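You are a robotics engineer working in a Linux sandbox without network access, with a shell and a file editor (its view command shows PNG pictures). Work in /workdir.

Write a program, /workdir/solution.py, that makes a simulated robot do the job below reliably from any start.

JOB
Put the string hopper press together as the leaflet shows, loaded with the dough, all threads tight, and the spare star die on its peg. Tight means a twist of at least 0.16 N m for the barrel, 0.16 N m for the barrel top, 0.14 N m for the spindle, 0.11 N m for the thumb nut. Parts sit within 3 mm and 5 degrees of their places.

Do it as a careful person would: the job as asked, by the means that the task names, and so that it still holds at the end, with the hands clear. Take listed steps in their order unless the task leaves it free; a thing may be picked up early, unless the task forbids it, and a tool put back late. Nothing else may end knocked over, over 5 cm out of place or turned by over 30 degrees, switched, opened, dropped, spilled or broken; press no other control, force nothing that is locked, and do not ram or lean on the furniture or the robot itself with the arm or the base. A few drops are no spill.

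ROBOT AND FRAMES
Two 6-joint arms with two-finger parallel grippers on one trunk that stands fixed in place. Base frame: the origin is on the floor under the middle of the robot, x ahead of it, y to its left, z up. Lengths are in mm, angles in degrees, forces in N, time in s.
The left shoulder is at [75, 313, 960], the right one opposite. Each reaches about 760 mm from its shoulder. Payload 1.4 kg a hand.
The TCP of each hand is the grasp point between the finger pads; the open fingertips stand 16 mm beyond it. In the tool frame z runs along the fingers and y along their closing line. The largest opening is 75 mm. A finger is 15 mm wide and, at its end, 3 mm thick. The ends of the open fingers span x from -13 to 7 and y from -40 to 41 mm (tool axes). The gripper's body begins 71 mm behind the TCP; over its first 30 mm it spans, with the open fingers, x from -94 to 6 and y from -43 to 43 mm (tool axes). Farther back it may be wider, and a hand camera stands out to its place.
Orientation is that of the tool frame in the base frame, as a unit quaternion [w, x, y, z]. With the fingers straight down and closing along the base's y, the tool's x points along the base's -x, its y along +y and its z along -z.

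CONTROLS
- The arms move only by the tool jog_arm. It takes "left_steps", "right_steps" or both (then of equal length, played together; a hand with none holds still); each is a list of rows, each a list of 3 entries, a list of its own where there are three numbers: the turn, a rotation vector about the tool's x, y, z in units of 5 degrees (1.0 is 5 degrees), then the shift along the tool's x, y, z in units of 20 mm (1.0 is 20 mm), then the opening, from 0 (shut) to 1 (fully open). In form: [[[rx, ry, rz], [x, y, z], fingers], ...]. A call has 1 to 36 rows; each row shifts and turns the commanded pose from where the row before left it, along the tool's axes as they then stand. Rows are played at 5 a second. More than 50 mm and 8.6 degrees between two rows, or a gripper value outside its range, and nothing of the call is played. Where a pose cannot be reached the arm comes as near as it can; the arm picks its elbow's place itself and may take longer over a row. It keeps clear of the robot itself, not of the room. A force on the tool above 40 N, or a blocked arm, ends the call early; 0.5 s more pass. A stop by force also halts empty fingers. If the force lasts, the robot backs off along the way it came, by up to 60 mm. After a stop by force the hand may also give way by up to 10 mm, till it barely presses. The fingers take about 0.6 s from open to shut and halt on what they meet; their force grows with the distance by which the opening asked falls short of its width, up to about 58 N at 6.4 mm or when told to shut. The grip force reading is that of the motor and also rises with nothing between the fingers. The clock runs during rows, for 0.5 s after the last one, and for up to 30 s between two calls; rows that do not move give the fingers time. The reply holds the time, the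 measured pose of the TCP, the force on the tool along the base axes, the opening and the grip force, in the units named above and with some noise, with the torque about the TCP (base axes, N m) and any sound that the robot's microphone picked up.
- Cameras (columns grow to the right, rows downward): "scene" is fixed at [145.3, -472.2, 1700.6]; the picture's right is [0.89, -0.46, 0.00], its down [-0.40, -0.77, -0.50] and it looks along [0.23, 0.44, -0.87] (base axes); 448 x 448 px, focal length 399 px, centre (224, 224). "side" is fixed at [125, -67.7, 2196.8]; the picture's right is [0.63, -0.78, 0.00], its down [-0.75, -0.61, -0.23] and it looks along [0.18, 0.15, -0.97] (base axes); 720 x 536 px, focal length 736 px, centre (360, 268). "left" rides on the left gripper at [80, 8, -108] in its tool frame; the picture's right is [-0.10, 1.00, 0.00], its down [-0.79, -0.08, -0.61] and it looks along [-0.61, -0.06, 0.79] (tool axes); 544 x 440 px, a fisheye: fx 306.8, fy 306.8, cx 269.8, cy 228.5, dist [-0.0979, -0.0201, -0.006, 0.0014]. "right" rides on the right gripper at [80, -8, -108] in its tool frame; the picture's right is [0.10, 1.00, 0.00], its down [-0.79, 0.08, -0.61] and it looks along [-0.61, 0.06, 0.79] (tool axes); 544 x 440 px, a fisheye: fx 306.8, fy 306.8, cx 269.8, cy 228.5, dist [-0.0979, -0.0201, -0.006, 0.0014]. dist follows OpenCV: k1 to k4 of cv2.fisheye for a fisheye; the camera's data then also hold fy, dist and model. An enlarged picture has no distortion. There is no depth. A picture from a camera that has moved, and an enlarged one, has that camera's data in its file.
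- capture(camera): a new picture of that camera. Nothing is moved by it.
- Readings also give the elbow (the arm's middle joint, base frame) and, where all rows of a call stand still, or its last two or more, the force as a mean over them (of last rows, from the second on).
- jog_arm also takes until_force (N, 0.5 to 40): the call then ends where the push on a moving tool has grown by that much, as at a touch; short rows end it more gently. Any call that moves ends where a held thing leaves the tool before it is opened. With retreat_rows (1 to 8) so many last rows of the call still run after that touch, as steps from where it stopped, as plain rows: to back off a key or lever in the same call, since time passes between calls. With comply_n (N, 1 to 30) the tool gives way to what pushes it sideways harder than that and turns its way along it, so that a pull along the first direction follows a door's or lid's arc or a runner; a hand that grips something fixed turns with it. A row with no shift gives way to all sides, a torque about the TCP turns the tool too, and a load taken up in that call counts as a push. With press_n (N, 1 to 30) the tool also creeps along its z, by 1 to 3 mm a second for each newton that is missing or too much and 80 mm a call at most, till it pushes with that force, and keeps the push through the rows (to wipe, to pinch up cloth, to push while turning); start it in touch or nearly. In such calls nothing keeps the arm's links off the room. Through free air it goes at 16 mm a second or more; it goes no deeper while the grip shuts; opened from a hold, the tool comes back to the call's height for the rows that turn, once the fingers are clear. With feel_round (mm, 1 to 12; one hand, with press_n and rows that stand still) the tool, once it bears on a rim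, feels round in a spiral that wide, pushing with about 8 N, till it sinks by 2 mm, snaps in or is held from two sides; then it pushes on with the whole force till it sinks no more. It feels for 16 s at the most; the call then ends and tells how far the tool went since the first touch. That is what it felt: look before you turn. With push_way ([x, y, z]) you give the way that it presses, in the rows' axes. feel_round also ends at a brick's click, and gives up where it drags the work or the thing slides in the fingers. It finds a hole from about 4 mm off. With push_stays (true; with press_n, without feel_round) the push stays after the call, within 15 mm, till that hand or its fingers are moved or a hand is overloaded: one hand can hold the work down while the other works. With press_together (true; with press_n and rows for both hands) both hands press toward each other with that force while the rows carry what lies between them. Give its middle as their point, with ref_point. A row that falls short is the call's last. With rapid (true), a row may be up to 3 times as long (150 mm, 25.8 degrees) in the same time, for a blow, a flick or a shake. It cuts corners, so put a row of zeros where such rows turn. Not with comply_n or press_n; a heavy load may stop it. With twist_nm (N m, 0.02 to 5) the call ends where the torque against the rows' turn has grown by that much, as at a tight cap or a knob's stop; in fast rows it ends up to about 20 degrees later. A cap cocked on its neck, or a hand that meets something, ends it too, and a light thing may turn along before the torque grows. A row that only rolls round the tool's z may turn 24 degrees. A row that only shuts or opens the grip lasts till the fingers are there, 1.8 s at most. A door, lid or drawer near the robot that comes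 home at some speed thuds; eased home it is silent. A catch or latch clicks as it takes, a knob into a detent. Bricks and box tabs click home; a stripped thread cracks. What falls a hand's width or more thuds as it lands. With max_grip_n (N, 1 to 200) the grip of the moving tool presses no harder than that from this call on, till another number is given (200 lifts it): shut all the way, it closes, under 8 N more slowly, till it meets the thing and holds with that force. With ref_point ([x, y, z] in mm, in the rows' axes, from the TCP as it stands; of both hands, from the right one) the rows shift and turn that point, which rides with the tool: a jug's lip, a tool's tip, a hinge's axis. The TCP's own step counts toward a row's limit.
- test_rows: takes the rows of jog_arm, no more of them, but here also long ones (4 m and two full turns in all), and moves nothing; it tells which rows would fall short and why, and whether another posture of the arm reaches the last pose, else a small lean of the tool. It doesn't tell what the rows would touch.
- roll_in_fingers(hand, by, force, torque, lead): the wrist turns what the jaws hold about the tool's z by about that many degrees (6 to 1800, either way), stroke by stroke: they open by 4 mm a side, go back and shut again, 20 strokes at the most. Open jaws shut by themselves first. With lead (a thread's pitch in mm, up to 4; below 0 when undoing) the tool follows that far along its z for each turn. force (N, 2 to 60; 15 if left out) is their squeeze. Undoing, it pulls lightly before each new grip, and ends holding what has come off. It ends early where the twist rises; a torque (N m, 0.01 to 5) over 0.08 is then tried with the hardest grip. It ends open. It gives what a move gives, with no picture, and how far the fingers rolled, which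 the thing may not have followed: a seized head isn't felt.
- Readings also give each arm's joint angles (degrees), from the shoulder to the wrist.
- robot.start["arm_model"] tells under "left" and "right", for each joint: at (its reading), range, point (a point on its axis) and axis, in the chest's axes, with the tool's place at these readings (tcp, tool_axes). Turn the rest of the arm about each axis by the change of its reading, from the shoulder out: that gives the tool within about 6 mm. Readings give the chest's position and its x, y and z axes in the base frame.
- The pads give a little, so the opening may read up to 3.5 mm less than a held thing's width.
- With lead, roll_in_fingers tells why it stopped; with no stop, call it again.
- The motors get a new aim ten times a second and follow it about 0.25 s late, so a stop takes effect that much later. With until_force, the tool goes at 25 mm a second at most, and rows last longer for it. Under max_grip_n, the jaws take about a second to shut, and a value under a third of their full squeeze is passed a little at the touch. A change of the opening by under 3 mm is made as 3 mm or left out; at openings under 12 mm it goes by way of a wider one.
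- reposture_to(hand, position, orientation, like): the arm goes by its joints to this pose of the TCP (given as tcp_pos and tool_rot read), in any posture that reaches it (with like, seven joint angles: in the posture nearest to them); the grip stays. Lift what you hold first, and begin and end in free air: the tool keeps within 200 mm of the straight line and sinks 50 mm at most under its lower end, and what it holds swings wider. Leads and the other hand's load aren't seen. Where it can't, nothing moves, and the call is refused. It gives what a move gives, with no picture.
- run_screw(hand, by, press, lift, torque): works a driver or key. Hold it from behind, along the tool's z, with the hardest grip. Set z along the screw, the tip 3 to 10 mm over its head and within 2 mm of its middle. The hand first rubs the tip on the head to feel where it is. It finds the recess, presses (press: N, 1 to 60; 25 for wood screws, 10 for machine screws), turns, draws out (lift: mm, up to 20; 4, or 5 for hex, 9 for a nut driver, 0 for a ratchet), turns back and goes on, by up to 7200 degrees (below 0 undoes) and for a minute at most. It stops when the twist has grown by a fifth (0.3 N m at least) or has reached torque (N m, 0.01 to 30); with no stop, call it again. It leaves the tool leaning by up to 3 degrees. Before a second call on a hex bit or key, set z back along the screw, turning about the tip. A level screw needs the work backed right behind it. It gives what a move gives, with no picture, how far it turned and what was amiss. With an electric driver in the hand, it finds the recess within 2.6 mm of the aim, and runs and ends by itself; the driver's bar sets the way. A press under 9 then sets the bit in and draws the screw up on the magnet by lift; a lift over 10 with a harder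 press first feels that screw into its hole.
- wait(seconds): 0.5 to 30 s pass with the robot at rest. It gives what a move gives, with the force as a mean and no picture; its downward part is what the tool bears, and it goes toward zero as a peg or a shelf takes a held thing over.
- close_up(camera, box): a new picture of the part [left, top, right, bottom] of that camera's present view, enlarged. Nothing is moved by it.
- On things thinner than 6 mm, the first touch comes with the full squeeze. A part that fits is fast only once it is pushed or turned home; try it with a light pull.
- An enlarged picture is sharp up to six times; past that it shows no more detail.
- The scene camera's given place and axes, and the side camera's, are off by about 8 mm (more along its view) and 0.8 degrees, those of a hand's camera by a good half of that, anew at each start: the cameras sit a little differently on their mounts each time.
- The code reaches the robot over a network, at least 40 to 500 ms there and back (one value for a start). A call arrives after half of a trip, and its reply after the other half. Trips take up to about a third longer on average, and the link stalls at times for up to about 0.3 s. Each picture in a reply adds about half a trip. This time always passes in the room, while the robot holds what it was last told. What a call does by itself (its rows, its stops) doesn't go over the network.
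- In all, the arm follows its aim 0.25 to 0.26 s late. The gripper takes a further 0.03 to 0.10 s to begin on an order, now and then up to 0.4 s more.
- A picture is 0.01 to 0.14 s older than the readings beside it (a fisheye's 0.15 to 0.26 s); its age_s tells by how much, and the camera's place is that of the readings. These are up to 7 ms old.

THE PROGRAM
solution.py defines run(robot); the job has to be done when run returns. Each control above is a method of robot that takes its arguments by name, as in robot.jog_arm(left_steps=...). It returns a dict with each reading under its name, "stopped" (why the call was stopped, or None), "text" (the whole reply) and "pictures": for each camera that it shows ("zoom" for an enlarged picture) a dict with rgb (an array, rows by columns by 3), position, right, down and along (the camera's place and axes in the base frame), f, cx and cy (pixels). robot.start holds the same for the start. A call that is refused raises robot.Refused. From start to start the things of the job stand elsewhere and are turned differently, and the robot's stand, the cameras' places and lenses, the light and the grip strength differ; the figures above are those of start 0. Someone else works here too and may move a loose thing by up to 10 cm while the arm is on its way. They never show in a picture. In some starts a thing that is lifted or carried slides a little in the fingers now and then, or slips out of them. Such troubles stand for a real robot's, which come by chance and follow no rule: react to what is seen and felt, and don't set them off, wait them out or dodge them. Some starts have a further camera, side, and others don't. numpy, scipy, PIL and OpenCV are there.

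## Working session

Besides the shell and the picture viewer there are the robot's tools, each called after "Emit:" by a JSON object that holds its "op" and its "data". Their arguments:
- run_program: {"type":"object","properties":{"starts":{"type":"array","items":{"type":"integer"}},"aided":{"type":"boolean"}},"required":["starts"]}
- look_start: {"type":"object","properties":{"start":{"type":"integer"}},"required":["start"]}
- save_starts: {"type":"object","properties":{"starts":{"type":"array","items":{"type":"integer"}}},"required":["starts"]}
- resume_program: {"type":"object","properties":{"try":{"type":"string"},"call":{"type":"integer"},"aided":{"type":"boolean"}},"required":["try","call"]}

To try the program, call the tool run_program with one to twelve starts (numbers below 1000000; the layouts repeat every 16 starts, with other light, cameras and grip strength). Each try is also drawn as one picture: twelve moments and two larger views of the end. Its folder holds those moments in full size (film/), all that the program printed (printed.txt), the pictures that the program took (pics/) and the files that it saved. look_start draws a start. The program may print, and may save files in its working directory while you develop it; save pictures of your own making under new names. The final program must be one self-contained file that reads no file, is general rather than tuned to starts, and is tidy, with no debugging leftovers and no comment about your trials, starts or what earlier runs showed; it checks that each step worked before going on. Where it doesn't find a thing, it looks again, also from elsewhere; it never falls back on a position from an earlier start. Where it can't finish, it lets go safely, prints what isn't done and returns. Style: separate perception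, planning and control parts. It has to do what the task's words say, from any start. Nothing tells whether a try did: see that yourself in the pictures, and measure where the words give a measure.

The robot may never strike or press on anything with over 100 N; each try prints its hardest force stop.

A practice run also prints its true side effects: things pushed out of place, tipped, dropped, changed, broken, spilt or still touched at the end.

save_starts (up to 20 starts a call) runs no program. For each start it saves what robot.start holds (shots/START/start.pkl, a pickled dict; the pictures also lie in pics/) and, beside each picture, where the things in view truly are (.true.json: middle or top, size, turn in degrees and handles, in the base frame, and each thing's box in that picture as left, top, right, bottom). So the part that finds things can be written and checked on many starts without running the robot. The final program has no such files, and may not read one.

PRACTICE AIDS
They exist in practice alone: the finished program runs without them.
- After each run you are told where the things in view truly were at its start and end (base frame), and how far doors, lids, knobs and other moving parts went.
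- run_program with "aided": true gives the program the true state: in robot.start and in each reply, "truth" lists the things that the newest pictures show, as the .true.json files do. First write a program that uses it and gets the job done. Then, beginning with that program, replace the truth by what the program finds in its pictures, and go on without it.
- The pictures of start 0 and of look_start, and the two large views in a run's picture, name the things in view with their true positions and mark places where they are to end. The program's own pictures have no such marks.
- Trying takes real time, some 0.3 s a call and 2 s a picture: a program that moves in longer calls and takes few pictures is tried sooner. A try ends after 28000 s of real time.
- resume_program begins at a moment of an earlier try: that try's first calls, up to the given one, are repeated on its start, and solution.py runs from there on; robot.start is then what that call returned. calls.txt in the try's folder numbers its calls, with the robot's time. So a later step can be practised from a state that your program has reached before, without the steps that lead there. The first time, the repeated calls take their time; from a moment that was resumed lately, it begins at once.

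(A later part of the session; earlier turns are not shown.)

```bash
cd /workdir && cat src/36_world.py
```

```text
# How a part may slip in the fingers: by how much it drops, and by how much it pivots.
SLIPS = [(drop, pivot) for pivot in (0, -9, 9, -18, 18) for drop in (0, 7, -7)]


class World:
    """What is known of the table: the press so far, the loose parts, and the bare top."""

    CELL = 5.0

    def __init__(self, reckoner):
        self.reckoner = reckoner
        self.fitted = {}        # the parts in the press, with their poses in the stand's frame
        self.loose = {}         # the other parts, with their poses,
        self.trust = {}         # how sure these are,
        self.sightings = []     # all places where one seemed to be,
        self.refuted = []       # and those where it turned out not to be
        self.homes = {}         # where each part was first taken from
        self.tried = []         # the places and bearings at which a hand has tried the present part
        axes = [np.arange(low, high, self.CELL) for low, high in WORK_AREA]
        self.cells = np.stack(np.meshgrid(*axes, indexing="ij"), -1)
        self.bare = np.zeros(self.cells.shape[:2], bool)

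    @property
    def stand(self):
        return self.reckoner.stand

    @property
    def table(self):
        return self.reckoner.table

    def press(self, without=None, doubted=None):
        """The press as it stands. A doubted part hides what is behind it, but shows no edges."""
        return Group([*STAND.shapes, *(Group(kind.shapes, frame, blank=kind is doubted)
                                       for kind, frame in self.fitted.items()
                                       if kind is not without)], self.stand)

    def others(self, without=None):
        return [waiting(kind, frame) for kind, frame in self.loose.items() if kind is not without]

    def obstacles(self, without=None):
        return [*([] if without is STAND else [self.press(without)]), *self.others(without)]

    def map_bare_table(self, view):
        points = np.c_[self.cells.reshape(-1, 2), np.full(self.bare.size, self.table)]
        green = pick_pixels(view.colour("green"), view.project(points))[:, 0] > 0.6
        steep = unit(view.eye - points)[:, 2] > 0.5
        self.bare |= (green & steep & view.shows(points)).reshape(self.bare.shape)

    def fix_hand(self, arm, view, doubted=None, slide=4.0, guess=None):
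        """Finds the hand's pose against the press from a picture of it. Tells if that worked.

        If the press does not look as expected, it may have slid or turned on the table.
        """
        state, guess = (arm.side, arm.joints, arm.play), self.stand if guess is None else guess

        def fit(start, slide, doubt=False):
            press = self.press(doubted=doubted)
            spread = self.reckoner.sight_model(*state)[1]
            if doubt:
                press.pose, spread = start, spread + np.diag([64, 64, 0, 0, 0, 25])
            return fit_edges(view, press, spread, self.others(), slide, 20 if doubt else 14, start)

        seen = best = fit(self.stand, slide)
        for turn, slide in ((0, 4), (0, 20), (-12, 10), (12, 10), (-24, 10), (24, 10)):
            if best.support < 0.82:
                other = fit(nudged(guess, np.r_[0, 0, 0, UP * turn]), slide, doubt=True)
                best = max(best, other, key=lambda fit: fit.support)
        if best.support > max(seen.support + 0.08, 0.7):
            self.reckoner.allow_for(*state, best.pose)
            seen = fit(best.pose, 0)
        if seen.support > 0.7:
            self.reckoner.take_in(*state, seen)
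            arm.place_view(view)
        return seen.support > 0.7

    def fix_part(self, view, kind, slide=10.0):
        """Finds a loose part's exact pose from a close picture. Tells if it is there."""
        expected = waiting(kind, self.loose[kind])
        rocking = 0.4 if expected.pose[2, 2] == 1 else 4
        turning = 5 if kind.period > 90 or has_fallen(expected.pose) else 0.01
        spread = (slide, slide, 0.6 * slide, rocking, rocking, turning)
        seen = fit_in_depth(view, expected, spread, self.obstacles(kind), slide, 0.85)
        # From close by, polished steel shows the colours of its surroundings.
        coloured = (kind in (PISTON, SPINDLE) or slide < 5
                    or match_colour(view, kind, Group([], seen.pose), 2)[0] > 0.2)
        there = seen.support > (0.55 if coloured else 0.8)
        if there:
            self.loose[kind] = righted(seen.pose)
        return there

    def fix_height(self, view, kind):
        """Checks how far down its thread a part has come. Tells if it stands on the axis."""
        body = Group(kind.shapes, self.stand @ self.fitted[kind])
        seen = fit_edges(view, body, (0.3, 0.3, 3, 0.3, 0.3, 0.01), [self.press(kind)], reach=14)
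        level = seen.pose[2, 3] - self.table
        if seen.support > 0.55 and abs(level - self.fitted[kind][2, 3]) > 0.8:
            self.fitted[kind][2, 3] = level - 0.3
        return seen.support > 0.55

    def find_in_seat(self, view, kind):
        """Where a part lies in or near its seat, or None; and whether it is truly seated."""
        seat = self.stand @ self.fitted[kind]
        if kind is DOUGH:
            return None, self.holds_dough(view)
        spread = (1.5, 1.5, 3, 2, 2, 5 if kind is HANDLE else 0.01)
        body, press = Group(kind.shapes, seat), [self.press(kind)]
        seen = fit_edges(view, body, spread, press, reach=20)
        if seen.support < 0.55:
            seen = fit_in_depth(view, body, (10, 10, 6, 8, 8, spread[5]), press, 15, 0.85)
        if seen.support < 0.55:
            return None, False
        miss, sight = difference(seen.pose, seat), unit(seat[:3, 3] - view.eye)
        return seen.pose, (norm(np.cross(sight, miss[:3])) < 1.8 and abs(sight @ miss[:3]) < 4
                           and norm(miss[3:5]) < kind.rocking)

    def holds_dough(self, view):
        """Whether the dough's top shows deep in the barrel, with bare wall above it."""
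        top, shares = DOUGH.seat[2] + DOUGH.height, []
        for radius, level in ((12, top), (22, top + 9)):
            circle = [radius * heading(angle) + UP * level for angle in range(0, 360, 10)]
            points = apply(self.stand, circle)
            points = points[view.shows(points) & ~self.press(DOUGH).hides(points, view.eye)]
            if len(points) < 4:
                return False
            shares.append(pick_pixels(view.colour("pale"), view.project(points)).mean())
        return shares[0] > 0.5 > shares[1]

    def fix_square(self, view):
        """Finds how the spindle's square is turned, by the bearing of its level edges."""
        frame = fit_edges(view, Group(SPINDLE.shapes[:1], self.stand @ self.fitted[SPINDLE]),
                          (2, 2, 2, 0.3, 0.3, 0.01), slide=3, reach=10).pose
        square, stud = (view.silhouette(Group([disc(*size)], frame))
                        for size in ((6, 71.5, 79), (3.8, 79.5, 95)))
        pixels = np.argwhere(square > stud)[:, ::-1].astype(float)
        slopes = np.stack([view.sample(pixels + step, 1.4) - view.sample(pixels - step, 1.4)
                           for step in np.eye(2)], 1).sum(2)
        here, along = (view.on_level(pixels + step, frame[2, 3] + 76)
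                       for step in (0, unit(slopes[:, ::-1] * (1, -1))))
        bearings = bearing((along - here).T)
        # Upright edges look like level ones that run along the line of sight.
        across = np.abs(wrap(bearings - bearing(frame[:3, 3] - view.eye), 180)) > 30
        weights = np.linalg.norm(slopes, axis=1) * across
        yaw = max(np.arange(0, 90, 0.5),
                  key=lambda yaw: weights @ np.exp(-(wrap(bearings - yaw, 90) / 3.5) ** 2))
        self.fitted[SPINDLE] = upright(*SPINDLE.seat, yaw - yaw_of(self.stand))

    def find_stand(self, *views):
        """Searches pictures for the stand. Returns the pose that it seems to have, or None."""
        press = replace(STAND, shapes=self.press().shapes)
        for view in views:
            score, frame = search_stand(view, press, self.table)
            if score > 0.45:
                return frame
        return None

    def find_parts(self, view, upset=None):
        """Searches a picture for all loose parts, of which one may have fallen over."""
        for old in self.sightings:
            if norm(old.middle - view.eye) < 480 and view.shows(around(old.middle, 30)).all():
                old.score *= 0.7
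        for kind in (kind for kind in PARTS if kind not in self.fitted):
            for score, frame in search(view, kind, self.table, kind is upset):
                far = ramp(norm(frame[:3, 3] - view.eye), 430, 750)
                new = Sighting(kind, righted(frame), score * (1 - 0.6 * far))
                new.score *= 0.6 ** sum(map(new.repeats, self.refuted))
                same = [new, *filter(new.repeats, self.sightings)]
                self.sightings = [other for other in self.sightings if other not in same]
                self.sightings.append(max(same, key=lambda other: other.score))
        self.weigh_sightings()

    def examine(self, view, kind, upset=None):
        """Searches an enlarged picture of where a part seems to be, which bears that out or not."""
        score, frame = max([(0, None), *search(view, kind, self.table, kind is upset)],
                           key=lambda item: item[0])
        if score > SURE:
            self.sightings = [other for other in self.sightings if other.kind is not kind]
            self.sightings.append(Sighting(kind, righted(frame), score))
        else:
            self.refute(kind)
        self.weigh_sightings()

    def weigh_sightings(self):
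        """Settles on the likeliest place for each loose part."""
        press = self.press()
        self.sightings = [other for other in self.sightings if other.score > 0.2
                          and press.distance([other.middle])[0] > min(0.6 * other.kind.radius, 9)]
        chosen = best_reading(self.sightings)
        self.loose = {sighting.kind: sighting.pose for sighting in chosen}
        self.trust = {sighting.kind: sighting.score for sighting in chosen}

    def knows(self, kind):
        return kind in self.loose and self.trust[kind] > SURE

    def refute(self, kind):
        """A part is not where it was thought to be."""
        self.refuted.append(Sighting(kind, self.loose.pop(kind)))
        self.sightings = [other for other in self.sightings if not other.repeats(self.refuted[-1])]

    def rethink(self, view, kind):
        """A close picture does not show a part as expected. It may lie there another way up."""
        expected = Sighting(kind, self.loose[kind])
        self.refute(kind)
        found = [Sighting(kind, righted(frame), score)
                 for score, frame in search(view, kind, self.table, True)
                 if score > 0.7 and frame[:3, 2] @ expected.pose[:3, 2] < 0.98]
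        found = [other for other in found if norm(other.middle - expected.middle) < 35]
        if found:
            self.restore(kind, max(found, key=lambda other: other.score).pose)

    def remove(self, kind):
        """A part has been taken from the table. Returns where it was."""
        taken = Sighting(kind, self.loose.pop(kind))
        self.sightings = [other for other in self.sightings if not other.excludes(taken)]
        self.homes.setdefault(kind, footing(kind, taken.pose))
        return taken.pose

    def level_places(self, kind):
        """Places on the trays that are known to be level, since parts have stood there."""
        return [place for other, place in self.homes.items()
                if not other.holder and (other is kind or other.rest == TRAY_FLOOR)]

    def unseat(self, kind, place):
        """A part is not in its seat: it is higher on its thread, lies near by, or is gone."""
        seat = self.fitted.pop(kind)
        if place is not None:
            miss = difference(place, self.stand @ seat)
            if kind.pitch and norm(miss[:2]) < 3 and norm(miss[3:5]) < 6:
                self.fitted[kind] = shifted(seat, UP * miss[2])
            else:
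                self.restore(kind, righted(place))

    def restore(self, kind, frame):
        """A part has been set down on the table."""
        self.loose[kind], self.trust[kind] = frame, 1.0
        self.sightings.append(Sighting(kind, frame))


def fit_camera_mount(arm, view):
    """Corrects the camera's place on the hand by where it shows the fingers. Tells if it could."""
    hand, view.screens = view.screens[0], []
    about_camera = carry_twist(view.eye, hand.position)
    spread = about_camera @ np.diag([3, 3, 3, 0.3, 0.3, 0.3]) ** 2 @ about_camera.T
    seen = fit_in_depth(view, hand, spread, (), 12, 0.92)
    if seen.support > 0.8:
        arm.mount = inverse(seen.pose) @ view.pose
    arm.place_view(view)
    return seen.support > 0.8


def fit_hold(arm, view, obstacles=()):
    """Finds how the part sits in the fingers, also after it has slid. Tells if it could."""
    shapes, tip = view.screens.pop().shapes, apply(arm.tool, FINGERTIP)

    def fit(frame, spread, slide, reach):
        axes = carry_twist(tip, frame[:3, 3]) @ np.kron(np.eye(2), arm.tool[:3, :3])
        covariance = axes @ np.diag(np.square(spread)) @ axes.T
        return fit_edges(view, Group(shapes, frame), covariance, obstacles, slide, reach)

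    def merit(seen):
        return seen.support - 0.004 * norm(difference(seen.pose, expected))

    expected = arm.tool @ arm.first_hold
    seen = best = fit(expected, (1.5, 1, 1.5, 1, 2, 2), 3, 14)
    for drop, pivot in SLIPS:
        if merit(best) < 0.85:
            start = turned(shifted(expected, -UP * drop), pivot * arm.tool[:3, 1], tip)
            best = max(best, fit(start, (4, 1.5, 4, 1.5, 5, 2), 6, 20), key=merit)
    if merit(best) > merit(seen) + 0.05:
        seen = fit(best.pose, (4, 1.5, 4, 1.5, 5, 2), 0, 10)
        arm.first_hold = inverse(arm.tool) @ seen.pose
    if seen.support > 0.45:
        arm.hold = inverse(arm.tool) @ seen.pose
    arm.place_view(view)
    return seen.support > 0.45


def righted(frame):
    """The pose set quite upright if it leans no more than may be a fault of the fit."""
    return upright(*frame[:3, 3], yaw_of(frame)) if norm(lean_of(frame)) < 5 else frame


def around(point, radius):
    """Points that span a ball, for a picture to take in."""
    return point + radius * np.vstack([np.eye(3), -np.eye(3)])
```

```bash
cd /workdir && cat src/40_plan.py
```

```text
# ======================================================================
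# Planning: postures, grasps and paths
# ======================================================================

STRAIGHT_ELBOW, BENT_ELBOW, STEADY_ELBOW = 20.0, 50.0, 75.0
TILTS, STEEP_TILTS = range(-40, 50, 5), range(-55, 75, 5)
TRAVEL_ROOM = 30.0
LONGEST_STROKE = 150.0
RISE = 15.0         # how far over its mouth a part is brought before it is lined up


def hand_pose(tip, yaw, tilt):
    """The tool's pose with the fingertips at a point, tilted from down toward the bearing yaw."""
    axes = rotation((0, 0, yaw)) @ rotation((0, 180 - tilt, 0))
    return pose(tip - axes @ FINGERTIP, axes)


def hand_yaw(tool):
    return bearing(tool[:3, 1]) - 90


def hand_tilt(tool):
    return np.degrees(np.arctan2(tool[:3, 2] @ heading(hand_yaw(tool)), -tool[2, 2]))


def backed(tool, distance):
    """The tool's pose drawn back along its fingers."""
    return shifted(tool, -distance * tool[:3, 2])


def outward(arm, point):
    return bearing(point - arm.foot)


def reach(arm, tool, near=None, margin=3.0):
    """Joint angles for a pose of the tool that keep a margin to the limits, or None."""
    low, high = arm.chain.low + margin, arm.chain.high - margin
    low[2] = max(low[2], STRAIGHT_ELBOW + 2 * margin)
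    if near is None:
        swing = np.sign(arm.chain.axes[0, 2]) * outward(arm, tool[:3, 3])
        near = np.array([swing, 35, 85, 50, 90, 0.0])
    return solve_joints(arm.forward, tool, near, low, high)


def clearance(world, arm, joints, gap, without=None, tips=True):
    """The least room between the arm with its load and the table, its things or the trunk."""
    tool, _, places, _ = arm.forward(joints)
    balls = hand_balls(5 * round(gap / 5))
    balls = balls if tips else balls[balls[:, 2] < 4]
    fingers = tool[:3, 2]
    motor = places[4] + 25 * unit(np.cross(fingers, np.cross(places[4] - places[5], fingers)))
    points = np.vstack([apply(tool, balls[:, :3]), np.linspace(places[2], places[4], 5), motor])
    radii = np.r_[balls[:, 3], [45] * 5, 44]
    if arm.held and tips:
        corners = np.vstack(Group(arm.held.shapes, tool @ arm.hold).hulls())[::2]
        points, radii = np.vstack([points, corners]), np.r_[radii, np.zeros(len(corners))]
    room = min((points[:, 2] - radii).min() - world.table - TRAY_FLOOR,
               (TRUNK.distance(points) - radii).min(), 60)
    for body in world.obstacles(without):
        near = np.linalg.norm(points[:, :2] - body.position[:2], axis=1) - radii < 130 + room
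        if near.any():
            room = min(room, (body.distance(points[near]) - radii[near]).min())
    return room


def straight_path(arm, goal, step=15.0, whole=True):
    """Joint angles that take the hand along a straight line to a pose, or as far as it can go."""
    start, joints, path = arm.tool, arm.joints, []
    twist = difference(goal, start)
    count = 1 + int(max(norm(twist[:3]) / step, norm(twist[3:]) / 8))
    for share in np.arange(1, count + 1) / count:
        joints = reach(arm, nudged(start, share * twist), joints, margin=0.5)
        if joints is None and (whole or not path):
            raise Trouble("a pose is out of reach")
        if joints is None:
            break
        path.append(joints)
    return path


def raised(arm, joints, height):
    """The posture with the hand lifted to a height, and drawn in if it must be."""
    tool = arm.forward(joints)[0]
    inward = -heading(outward(arm, tool[:3, 3]))
    for drawn in range(0, 200, 20):
        lifted = shifted(tool, UP * max(height - tool[2, 3], 0) + inward * drawn)
        posture = reach(arm, lifted, joints)
        if posture is not None:
            return posture
    return joints


def free_path(world, arm, goal):
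    """Joint angles that lead to the goal posture over the things on the table.

    Near its two ends, which may lie close to something, the path needs less room.
    """
    gap = max(arm.gap, arm.asked_gap)
    ends = np.array([arm.forward(joints)[0][:3, 3] for joints in (arm.joints, goal)])
    rooms = np.array([clearance(world, arm, joints, gap) - 2 for joints in (arm.joints, goal)])

    def spare_room(joints):
        aside = np.linalg.norm(arm.forward(joints)[0][:2, 3] - ends[:, :2], axis=1)
        return clearance(world, arm, joints, gap) - min(TRAVEL_ROOM, *(rooms + 0.6 * aside))

    best = (-np.inf, [goal])
    for height in np.r_[0, np.arange(ends[:, 2].min() + 25, world.table + 380, 25)]:
        path = [*(raised(arm, end, height) for end in (arm.joints, goal) if height), goal]
        spare = np.inf
        for a, b in zip([arm.joints, *path], path):
            for joints in np.linspace(a, b, 3 + int(np.abs(b - a).max() / 2.5))[1:-1]:
                if spare > best[0]:
                    spare = min(spare, spare_room(joints))
        if spare >= 0:
            return path
        best = max(best, (spare, path), key=lambda item: item[0])
    if best[0] < 12 - TRAVEL_ROOM:
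        raise Trouble("there is no free way for the arm")
    return best[1]


def vantage(world, arm, point, distance, turn=0.0, tilt=10.0, roll=0.0, below=10.0):
    """A posture in which the camera sees a point from a distance, clear of the fingertips."""
    eye = arm.mount[:3, 3]
    sight = rotation((0, below, 0)) @ unit(FINGERTIP - eye)
    for more in range(0, 45, 5):
        for share in (1.0, 0.6):
            tool = hand_pose(np.zeros(3), outward(arm, point) + turn * share, tilt + more)
            tool = tool @ pose(turn=(roll * share, 0, 0))
            tool = shifted(tool, point - apply(tool, eye + sight * distance))
            joints = reach(arm, tool, margin=5)
            if joints is not None and clearance(world, arm, joints, FULL_GAP) > 40:
                return joints
    return None


def rate_posture(world, arm, tip, yaw, tilt, gap, rise, without=None):
    """What it costs to work at a point with this hand pose, coming from rise mm above.

    At the press, where no part is left out, the fine work wants the elbow bent further.
    """
    joints = reach(arm, hand_pose(tip, yaw, tilt), margin=6)
    if joints is None:
        return np.inf
    above = reach(arm, hand_pose(tip + UP * rise, yaw, tilt), joints, 4)
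    if above is None:
        return np.inf
    room = clearance(world, arm, joints, gap, without, tips=False)
    stretch = max(BENT_ELBOW - min(joints[2], above[2]), 0)
    stretch += 0.5 * max(STEADY_ELBOW - joints[2], 0) * (without is None)
    return np.inf if room < 3 else 1.5 * max(14 - room, 0) + 0.5 * stretch


def best_yaw(world, arm, tip, yaws, *posture):
    """The cheapest of some bearings (cost, yaw) for the hand, its posture's cost included.

    Bearings that have been tried at this place cost more.
    """
    tried = np.array([yaw for place, yaw in world.tried if norm((place - tip)[:2]) < 20])
    best = (np.inf, None)
    for cost, yaw in sorted(yaws):
        cost += 8 * np.exp(-(wrap(tried - yaw) / 20) ** 2).sum()
        if cost < best[0]:
            best = min(best, (cost + rate_posture(world, arm, tip, yaw, *posture), yaw),
                       key=lambda item: item[0])
    return best


def rate_yaws(arm, point, yaws=None):
    """These bearings, or all, each with a cost for turning the hand from straight out."""
    straight = outward(arm, point)
    yaws = straight + np.arange(-105, 106, 15) if yaws is None else yaws
    return [(0.08 * abs(wrap(yaw - straight)), yaw) for yaw in yaws]


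def grip_on(kind, frame):
    return kind.waist if has_fallen(frame) else kind.grip


def hover_height(kind, grip):
    """How far from its grip the hand waits before it comes down on a part."""
    return kind.radius + 25 if grip is kind.waist else max(kind.height - grip.height + 15, 28)


def lean_toward(frame, yaw):
    """How far a part leans toward a bearing. The hand's tilt must grow by that to right it."""
    return np.degrees(np.arctan2(frame[:3, 2] @ heading(yaw), frame[2, 2]))


def crosswise(kind, frame):
    """The bearing that the hand must have, or have reversed, to grip a part; None if any does."""
    if kind is HANDLE:
        return yaw_of(frame)
    return bearing(frame[:3, 2]) if abs(frame[2, 2]) < 0.99 else None


def grasp_pose(kind, frame, yaw, tilt):
    """The tool's pose for gripping a loose part, from about this bearing."""
    across = crosswise(kind, frame)
    yaw = yaw if across is None else yaw + wrap(across - yaw, 180)
    if has_fallen(frame):
        return backed(hand_pose(apply(frame, UP * kind.waist.height), yaw, tilt), -7)
    height = kind.grip.height_at(tilt + lean_toward(frame, yaw))
    return hand_pose(apply(frame, UP * height), yaw, tilt)


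def stances(arm, kind, frame):
    """The ways to face a loose part: bearings with their costs, and its lean toward them."""
    point, across = frame[:3, 3], crosswise(kind, frame)
    if across is None:
        leans = (-180, 180) if has_fallen(frame) else (0,)
        return [(rate_yaws(arm, point), lean) for lean in leans]
    return [(rate_yaws(arm, point, [yaw]), lean_toward(frame, yaw))
            for yaw in (across, across + 180)]


def remoteness(arm, frame):
    """The cost of working far from the shoulder, where the hand's pose is known less well."""
    return 0.05 * norm((arm.foot - frame[:3, 3])[:2])


def rate_grasp(world, arm, kind, yaws, tilt):
    """The cheapest of some bearings for gripping a loose part with this tilt, after its cost."""
    frame = world.loose[kind]
    grip, tip = grip_on(kind, frame), apply(grasp_pose(kind, frame, yaws[0][1], tilt), FINGERTIP)
    return best_yaw(world, arm, tip, yaws, tilt, grip.opening, hover_height(kind, grip), kind)


def plan_seating(world, arm, kind, tilt):
    """The cost and the bearing of the hand for bringing a part to its seat."""
    tip = apply(world.stand, (*kind.seat[:2], kind.release + kind.grip.height_at(tilt)))
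    if kind is HANDLE:
        square = yaw_of(world.stand @ world.fitted[SPINDLE])
        yaws = rate_yaws(arm, tip, square + np.arange(0, 360, 90))
    elif kind.pitch:
        # The hand comes wound back, with as long a first stroke before it as it can have.
        yaws = [(0.12 * (60 - back), outward(arm, tip) + back) for back in range(60, 10, -10)]
    else:
        yaws = rate_yaws(arm, tip)
    rise = RISE + kind.mouth - kind.release
    return best_yaw(world, arm, tip, yaws, tilt, kind.grip.width + 8, rise)


def plan_grasp(world, arms, kind):
    """The arm, its bearing and its tilt for taking a part so that it can bring it to its seat.

    The spindle cannot be stood up on the tray, so the hand may bring it at a steeper tilt.
    """
    frame, steepest, best = world.loose[kind], 70 if kind is SPINDLE else 46, (np.inf, None)
    for arm in sorted(arms, key=lambda arm: remoteness(arm, frame)):
        far = remoteness(arm, frame)
        for yaws, lean in stances(arm, kind, frame):
            for tilt in sorted(TILTS, key=lambda tilt: abs(tilt + lean - kind.tilt)):
                cost = far + 0.4 * abs(tilt + lean - kind.tilt)
                if cost < best[0] and -3 < tilt + lean < steepest:
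                    cost += plan_seating(world, arm, kind, tilt + lean)[0]
                    if cost < best[0]:
                        more, yaw = rate_grasp(world, arm, kind, yaws, tilt)
                        best = min(best, (cost + more, (arm, yaw, tilt)), key=lambda item: item[0])
    return best[1]


def release_options(world, arm, kind):
    """Places, bearings and tilts at which the hand can let go of a fallen part, with their costs.

    At a steep tilt the hand has to stay a little higher.
    """
    lift, options = UP * (grip_on(kind, world.loose[kind]).width / 2 - 4), []
    places = sorted(world.level_places(kind), key=lambda place: norm(place - arm.foot))[:2]
    for place, turn, tilt in product(places, (-105, -75, 0, 75, 105), STEEP_TILTS):
        yaw = outward(arm, place) + turn
        for drop in (-3, 9, 21):
            cost = rate_posture(world, arm, place + lift + UP * drop, yaw, tilt, FULL_GAP, 35, kind)
            if cost < np.inf:
                options.append((cost + 25 * drop / kind.radius, (place + UP * drop, yaw, tilt)))
    return options


def rate_release(arm, kind, place, yaw, lean):
    """What it costs to let go of a part that leans so far toward the bearing yaw.

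    Best of all it comes to stand. Else it should lie with its head across the arm's line and
    a little toward the robot, from where the hand can turn it farthest.
    """
    tipping = np.degrees(np.arctan2(kind.radius, kind.height / 2))
    if abs(lean) < 0.85 * tipping and not kind.holder:
        return 0.7 * abs(lean)
    head = abs(wrap(yaw + 180 * (lean < 0) - outward(arm, place)))
    return min(60 + 0.5 * rest + 2 * abs(abs(lean) - rest) + 0.5 * abs(head - 105)
               for rest in kind.leans)


def plan_righting(world, arms, kind):
    """A grasp of a fallen part, and the place, bearing and tilt for setting it down again."""
    best = (np.inf, None, None)
    for arm in arms:
        releases, far = release_options(world, arm, kind), remoteness(arm, world.loose[kind])
        for (yaws, lean), tilt in product(stances(arm, kind, world.loose[kind]), STEEP_TILTS):
            cost, yaw = rate_grasp(world, arm, kind, yaws, tilt)
            for more, (place, facing, final) in releases if cost < np.inf else ():
                total = far + 0.5 * (cost + more) + rate_release(arm, kind, place, facing,
                                                                 tilt + lean - final)
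                if total < best[0]:
                    best = total, (arm, yaw, tilt), (place, facing, final)
    if best[0] == np.inf:
        raise Trouble(f"the {kind.name} cannot be reached")
    return best[1:]


def carrying_pose(arm, point, yaw):
    """The tool's pose that holds its part upright on a point, with the hand at a bearing."""
    tool = turned(arm.tool, -lean_of(arm.tool @ arm.hold), point)
    tool = turned(tool, UP * (yaw - hand_yaw(tool)), point)
    return shifted(tool, point - (tool @ arm.hold)[:3, 3])


def resting_pose(arm, place, yaw, tilt):
    """The tool's pose that sets its part on a place: upright, or else with this tilt."""
    if tilt is None:
        return carrying_pose(arm, place, yaw)
    tool = hand_pose(place, yaw, tilt)
    return shifted(tool, UP * (place - footing(arm.held, tool @ arm.hold)))


def stroke_range(world, arm, tool):
    """How far the hand can turn either way about the press's axis from this pose."""
    axis, limits = world.stand[:3, 3], []
    straight = wrap(outward(arm, axis) - hand_yaw(tool))
    for step in (-5, 5):
        angle, joints = straight, reach(arm, turned(tool, UP * straight, axis))
        while joints is not None and abs(angle - straight) < LONGEST_STROKE:
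            joints = reach(arm, turned(tool, UP * (angle + step), axis), joints, 9)
            angle += step * (joints is not None)
        limits.append(angle)
    return limits


def plan_strokes(world, arm, tip, wanted, hover):
    """The least tilt at which the hand can turn this far about a point, and its two end bearings.

    The less it is tilted, the truer the reading of the twist.
    """
    plans, straight = [(-np.inf, 0, 0, 0)], outward(arm, tip)
    for tilt in range(10, 50, 5):
        tool = hand_pose(tip, straight, tilt)
        if reach(arm, backed(tool, hover), margin=5) is not None:
            low, high = stroke_range(world, arm, tool)
            merit = min(high - low, wanted) - 1.5 * tilt
            plans.append((merit, tilt, straight + low, straight + high))
    _, tilt, low, high = max(plans)
    if high - low < 20:
        raise Trouble("the thread is out of reach")
    return tilt, low, high


def plan_drag(world, arms):
    """The shift over the bare table that brings the stand nearest to both arms."""
    x, length, width, corner = PLATE
    rim = np.array(slab(x, 0, 0, length, width, corner, 3))
    rim = apply(world.stand, np.vstack([np.linspace(a, b, 1 + int(norm(b - a) / 10), endpoint=False)
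                                        for a, b in zip(rim, np.roll(rim, -1, 0))]))[:, :2]
    cells = np.c_[world.cells.reshape(-1, 2), np.full(world.bare.size, world.table + 6)]
    under = (world.press().distance(cells) < 14).reshape(world.bare.shape)
    bare = cv2.morphologyEx((world.bare | under).astype(np.uint8), cv2.MORPH_CLOSE, np.ones((2, 2)))
    room = cv2.distanceTransform(bare, cv2.DIST_L2, 5) * world.CELL

    def room_at(shift):
        places = (rim + shift - world.cells[0, 0]) / world.CELL
        return pick_pixels(room, places[:, ::-1]).min()

    def cost(shift):
        ring = world.stand[:2, 3] + shift
        far = {side: norm(ring - arm.foot[:2]) for side, arm in arms.items()}
        return max(far["right"], far["left"] - 40, 400) + 0.05 * norm(shift)

    shifts = [np.array([dx, dy], float) for dx in range(-260, 1, 10) for dy in range(-120, 121, 10)]
    for shift in sorted(shifts, key=cost):
        if cost(shift) > cost(np.zeros(2)) - 15:
            break
        if all(room_at(shift * share) >= 8 + 10 * min(2 * share, 1)
               for share in np.linspace(1, 0.1, 10)):
            return np.r_[shift, 0]
    return None
```

```bash
cd /workdir && cat src/50_arm.py
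```

```text
# ======================================================================
# Control: one arm with its hand and camera
# ======================================================================

ROW_SHIFT, ROW_TURN, MOST_ROWS = 48.0, 8.4, 36
# The joints trail their orders: by their friction (degrees), and by their load (N m a degree).
FRICTION = np.array([0.3, 0.75, 0.6, 0.45, 0.4, 0.38])
STIFFNESS = np.array([1.4, 1.4, 1.4, 0.175, 0.175, 0.175])
SHOULDER, WRIST = 1, [3, 4]
JOINT_PACE = 6.0        # degrees a row that a joint can keep up with
WARNINGS = ("out of reach", "leant on something")
JOINT_NOISE, TOOL_NOISE = 0.04, np.array([0.07, 0.07, 0.07, 0.06, 0.06, 0.06])


def tool_reading(reply, side):
    w, x, y, z = reply[f"{side}_tool_rot"]
    return pose(reply[f"{side}_tcp_pos"], Rotation.from_quat((x, y, z, w)).as_matrix())


def check(stopped):
    if stopped:
        raise Trouble(f"a move was stopped: {stopped}")


class Arm:
    """Drives an arm by joint angles as they read, and knows where that puts its hand."""

    def __init__(self, robot, side, reckoner):
        self.robot, self.side, self.reckoner = robot, side, reckoner
        self.chain = reckoner.chains[side]
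        self.lens = robot.start["pictures"][side]
        self.mount = inverse(tool_reading(robot.start, side)) @ camera_pose(self.lens)
        self.given_eye = self.mount[:3, 3]
        self.joints = self.read_joints(robot.start)
        self.order = self.joints.copy()
        self.gap = self.asked_gap = min(robot.start[f"{side}_finger_gap"], FULL_GAP)
        self.play, self.twist = np.zeros(6), 0.0
        self.bias = np.zeros(6)                 # the lead that the joints need near this posture
        self.held = self.grip = None            # the part in the hand, and how it is gripped
        self.first_hold = self.hold = None      # its pose in tool axes, as taken and as last seen
        self.source = None                      # the place, bearing and tilt for setting it down
        self.mishaps = 0                        # how often it has failed to go in since

    # Where the hand is

    def read_joints(self, reply):
        """The joint angles, made finer by the reading of the tool's pose."""
        joints = np.array(reply[f"{self.side}_joint angles"], float)[self.chain.used]
        tool, rates, _ = self.chain.forward(joints)
        miss = difference(tool_reading(reply, self.side), tool)
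        spread = rates @ rates.T + np.diag(TOOL_NOISE / JOINT_NOISE) ** 2
        return joints + rates.T @ np.linalg.solve(spread, miss)

    def forward(self, joints):
        return self.reckoner.forward(self.side, joints, self.play)

    @property
    def tool(self):
        return self.forward(self.joints)[0]

    @property
    def foot(self):
        return self.chain.points[0]

    def load(self):
        """The held part where it is now."""
        return Group(held_shapes(self.held, round(self.gap, 1)), self.tool @ self.hold)

    def lead(self, joints, force=(0, 0, 0)):
        """How far the orders must lead the joints to bear the held part and to exert a force."""
        levers = np.degrees(self.chain.forward(joints)[1][:3]) / 1000
        weight = self.held.weight if self.held else 0.0
        return (force + UP * weight) @ levers / STIFFNESS + self.bias

    @property
    def ease(self):
        """The orders under which the joints stay where they are, with no strain."""
        return self.joints + self.lead(self.joints)

    def ways_since(self, joints):
        """Which way each joint has moved from these angles, if it has."""
        return np.sign(self.joints - joints) * (np.abs(self.joints - joints) > 0.2)

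    def learn_bias(self, ways):
        """Learns from how far the joints, having gone these ways, rest short of their orders."""
        surplus = self.order - self.ease - 0.85 * FRICTION * np.sign(ways)
        self.bias = np.clip(self.bias + 0.25 * surplus * np.abs(ways), -1.2, 1.2)

    # Its camera

    def place_view(self, view):
        view.pose = self.tool @ self.mount
        view.screens = [Group(hand_shapes(self.gap), self.tool)]
        if self.held:
            view.screens.append(self.load())
        return view

    def frame(self, points):
        """The box in the camera's picture that takes in these points, if enlarging it pays."""
        lens = View(self.lens, self.tool @ self.mount)
        size = (lens.width, lens.height)
        pixels = np.clip(lens.project(points), 0, size)
        half = max(np.ptp(pixels, axis=0).max() / 2, 45)
        middle = (pixels.min(0) + pixels.max(0)) / 2
        if half < 150 and norm(middle - lens.centre) + half < 270:
            return [int(c) for c in np.clip([middle - half, middle + half], 0, size).ravel()]
        return None

    def look(self, points=None):
        """The camera's whole picture, or an enlarged one of these points, with the arm at rest."""
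        for _ in range(3):
            corners = None if points is None else self.frame(points)
            if corners:
                view = View(self.robot.close_up(camera=self.side, box=corners)["pictures"]["zoom"])
            else:
                view = View(self.robot.capture(camera=self.side)["pictures"][self.side])
            if norm(apply(self.chain.forward(self.joints)[0], self.given_eye) - view.eye) < 2.5:
                break
            before = self.joints
            self.note(self.robot.wait(seconds=0.5))
            if np.abs(self.joints - before).max() < 0.1:
                break
        return self.place_view(view)

    # Its motions

    def rows_between(self, last, order):
        """The rows from one joint order to the next, each after the order that it ends at."""
        step = inverse(self.chain.forward(last)[0]) @ self.chain.forward(order)[0]
        turn, shift = rotation_vector(step), step[:3, 3]
        if norm(shift) > ROW_SHIFT or norm(turn) > ROW_TURN:
            middle = (last + order) / 2
            return self.rows_between(last, middle) + self.rows_between(middle, order)
        return [(order, [(turn / 5).tolist(), (shift / 20).tolist(), self.asked_gap / FULL_GAP])]

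    def send(self, orders, rest=2, **options):
        """Plays joint orders, a row each, and then rests. Returns why it was stopped, if so."""
        orders = np.clip([*orders, *[orders[-1]] * rest], self.chain.low + 3, self.chain.high - 3)
        rows = [row for last, order in zip([self.order, *orders], orders)
                for row in self.rows_between(last, order)]
        while rows:
            batch, rows = rows[:MOST_ROWS], rows[MOST_ROWS:]
            steps = {f"{self.side}_steps": [row for _, row in batch]}
            reply = self.robot.jog_arm(**steps, **options)
            self.order = batch[-1][0]
            self.note(reply)
            if reply["stopped"]:
                self.order = self.joints.copy()
            stopped = reply["stopped"] or next((w for w in WARNINGS if w in reply["text"]), None)
            if stopped:
                self.renew_order()
                return stopped
        return None

    def renew_order(self):
        """Sets the robot's aim to where the arm is.

        Rows only change the aim, so it is known less well after a stop or after many of them.
        """
        order = self.ease
        tool = self.chain.forward(order)[0]
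        x, y, z, w = Rotation.from_matrix(tool[:3, :3]).as_quat()
        like = np.zeros(7)
        like[self.chain.used] = order
        with suppress(self.robot.Refused):
            reply = self.robot.reposture_to(hand=self.side, position=tool[:3, 3].tolist(),
                                            orientation=[w, x, y, z], like=like.tolist())
            self.order = order
            self.note(reply)

    def note(self, reply):
        before, self.joints = self.joints, self.read_joints(reply)
        self.gap = reply[f"{self.side}_finger_gap"]
        self.twist = reply[f"{self.side}_moment"][2]
        moved = self.joints - before
        pull = np.tanh((self.order - self.ease) / 0.15)
        self.play += (pull - self.play) * ramp(np.abs(moved), 0.1, 0.4)
        self.bias *= np.exp(-np.abs(moved).max() / 40)
        self.reckoner.note_motion(self.side, np.abs(moved).max())

    def follow(self, path, speed=35.0, turning=7.0):
        """Goes through these joint angles, leading the joints by what friction holds back.

        speed and turning are the most for one row.
        """
        path = np.array([self.joints, *path])
        tools = [self.chain.forward(joints)[0] for joints in path]
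        steps = np.array([difference(b, a) for a, b in zip(tools, tools[1:])])
        lengths = np.max([np.linalg.norm(steps[:, :3], axis=1) / speed,
                          np.linalg.norm(steps[:, 3:], axis=1) / turning,
                          np.abs(np.diff(path, axis=0)).max(1) / JOINT_PACE], 0) + 1e-6
        ends = np.r_[0, np.cumsum(lengths)]
        count = int(ends[-1]) + 3
        pace = np.minimum(np.minimum(np.arange(count) + 1, count - np.arange(count)), 3)
        marks = np.cumsum(pace) / pace.sum() * ends[-1]
        legs = np.diff(path, axis=0)[np.clip(np.searchsorted(ends, marks) - 1, 0, len(steps) - 1)]
        ways = np.tanh(legs / 0.4)
        stations = np.array([np.interp(marks, ends, column) for column in path.T]).T
        leads = np.array([self.lead(joints) for joints in stations])
        check(self.send(stations + leads + FRICTION * ways))
        self.learn_bias(ways[-1])

    def pull(self, path, force):
        """Drags what is gripped through these joint angles; force is a first guess of the drag.

        Ends early if the thing begins to creep out of the fingers.
        """
        strain = self.lead(self.joints, force) + FRICTION * np.tanh((path[0] - self.joints) / 0.4)
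        widest = self.gap
        for joints in path:
            stopped = self.send(np.linspace(self.order, joints + strain, 3)[1:], rest=1)
            widest = max(widest, self.gap)
            if stopped or self.gap < widest - 0.9:
                break
            strain = strain + 0.6 * (joints - self.joints)
        self.send(np.linspace(self.order, self.ease, 4)[1:])

    def relax(self):
        """Takes the strain off the joints, so that they stay where they are."""
        if self.gap > self.asked_gap + 2:
            self.send([self.ease], rest=0)
        else:
            self.renew_order()

    def miss(self, goal, tip):
        """The twist that brings a point of the hand (tool axes) to where a goal pose puts it."""
        tool = self.tool
        return carry_twist(tool[:3, 3], apply(tool, tip)) @ difference(goal, tool)

    def rates(self, tip):
        """The twist of a point of the hand (tool axes) for a degree of each joint."""
        tool, rates = self.forward(self.joints)[:2]
        return carry_twist(tool[:3, 3], apply(tool, tip)) @ rates

    def correction(self, goal, tip, across, height, lean):
        """The change of as few joints as will bring a point of the hand near enough to its goal."""
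        miss, rates, change = self.miss(goal, tip), self.rates(tip), np.zeros(6)
        if norm(miss[:2]) > 5 + across or abs(miss[2]) > 4 + height or norm(miss[3:]) > lean:
            change = np.linalg.solve(rates, miss)
        elif abs(miss[2]) > height:
            change[[SHOULDER, *WRIST]] = np.linalg.solve(rates[:3, [SHOULDER, *WRIST]], miss[:3])
        elif norm(miss[:2]) > across:
            change[WRIST] = np.linalg.solve(rates[:2, WRIST], miss[:2])
        return change / max(np.abs(change).max() / JOINT_PACE, 1)

    def settle(self, goal, tip, across=0.5, height=1.5, lean=1.5, rounds=12):
        """Brings a point of the hand to its goal in small steps.

        A joint that sticks is led further each time.
        """
        extra, last = np.zeros(6), np.ones(6)
        for count in range(rounds + 1):
            change = self.correction(goal, tip, across, height, lean)
            if count == rounds or not change.any():
                break
            way = np.sign(change) * (np.abs(change) > 0.15 * min(across, 1))
            extra, before = extra * (way == last), self.joints
            order = self.ease + change * np.abs(way) + way * (0.7 * FRICTION + extra)
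            check(self.send([np.where((way == 0) & (last == 0), self.order, order)], rest=1))
            self.learn_bias(self.ways_since(before))
            stuck = np.abs(self.joints - before) < 0.5 * np.abs(change)
            extra, last = (extra + np.maximum(0.3 * FRICTION, 0.15)) * stuck, way
        if count:
            before = self.joints
            self.relax()
            self.learn_bias(self.ways_since(before))

    def sinking(self, tip):
        """How a point of the hand moves for a millimetre's descent by the shoulder alone, and
        the degrees which that takes."""
        way = self.rates(tip)[:3, SHOULDER]
        return way / -way[2], 1 / -way[2]

    def sink(self, depth):
        """Lowers the hand by the shoulder alone: the other joints stick, so it stays in line."""
        turn = depth * self.sinking(FINGERTIP)[1]
        first, last = self.ease, self.ease
        last[SHOULDER] += turn + np.sign(turn) * FRICTION[SHOULDER]
        return self.send(np.linspace(first, last, 2 + int(norm(last - first) / 0.25)))

    def swing(self, tools, push=0.0, **options):
        """Goes through poses that lie a row apart, bearing down with a force."""
        path = [self.joints]
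        for tool in tools:
            path.append(reach(self, tool, path[-1], margin=0.5))
            if path[-1] is None:
                raise Trouble("a pose is out of reach")
        ways = np.tanh(np.diff(path[1:], axis=0) / 0.4)
        return self.send([joints + self.lead(joints, -UP * push) + FRICTION * way
                          for joints, way in zip(path[2:], ways)], **options)

    def set_gap(self, gap, squeeze=None):
        self.asked_gap = float(np.clip(gap, 0, FULL_GAP))
        self.send([self.order], **({"max_grip_n": squeeze} if squeeze else {}))

    def close(self, grip):
        """Closes the fingers on a part. Tells if they feel it."""
        self.grip = grip
        self.set_gap(grip.width - grip.bite, grip.squeeze)
        return self.feels()

    def take_hold(self, kind, frame):
        """Notes that the fingers have closed on a part at this pose, which centres it."""
        frame = inverse(self.tool) @ frame
        axis = unit(frame[:3, 2] * (1, 0, 1))
        hold = pose(frame[:3, 3], np.c_[np.cross((0, 1, 0), axis), (0, 1, 0), axis])
        hold[1, 3] = 0
        self.held, self.hold, self.first_hold, self.mishaps = kind, hold, hold, 0

    def feels(self):
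        return self.asked_gap + 2 < self.gap < self.grip.width + 2.5
```

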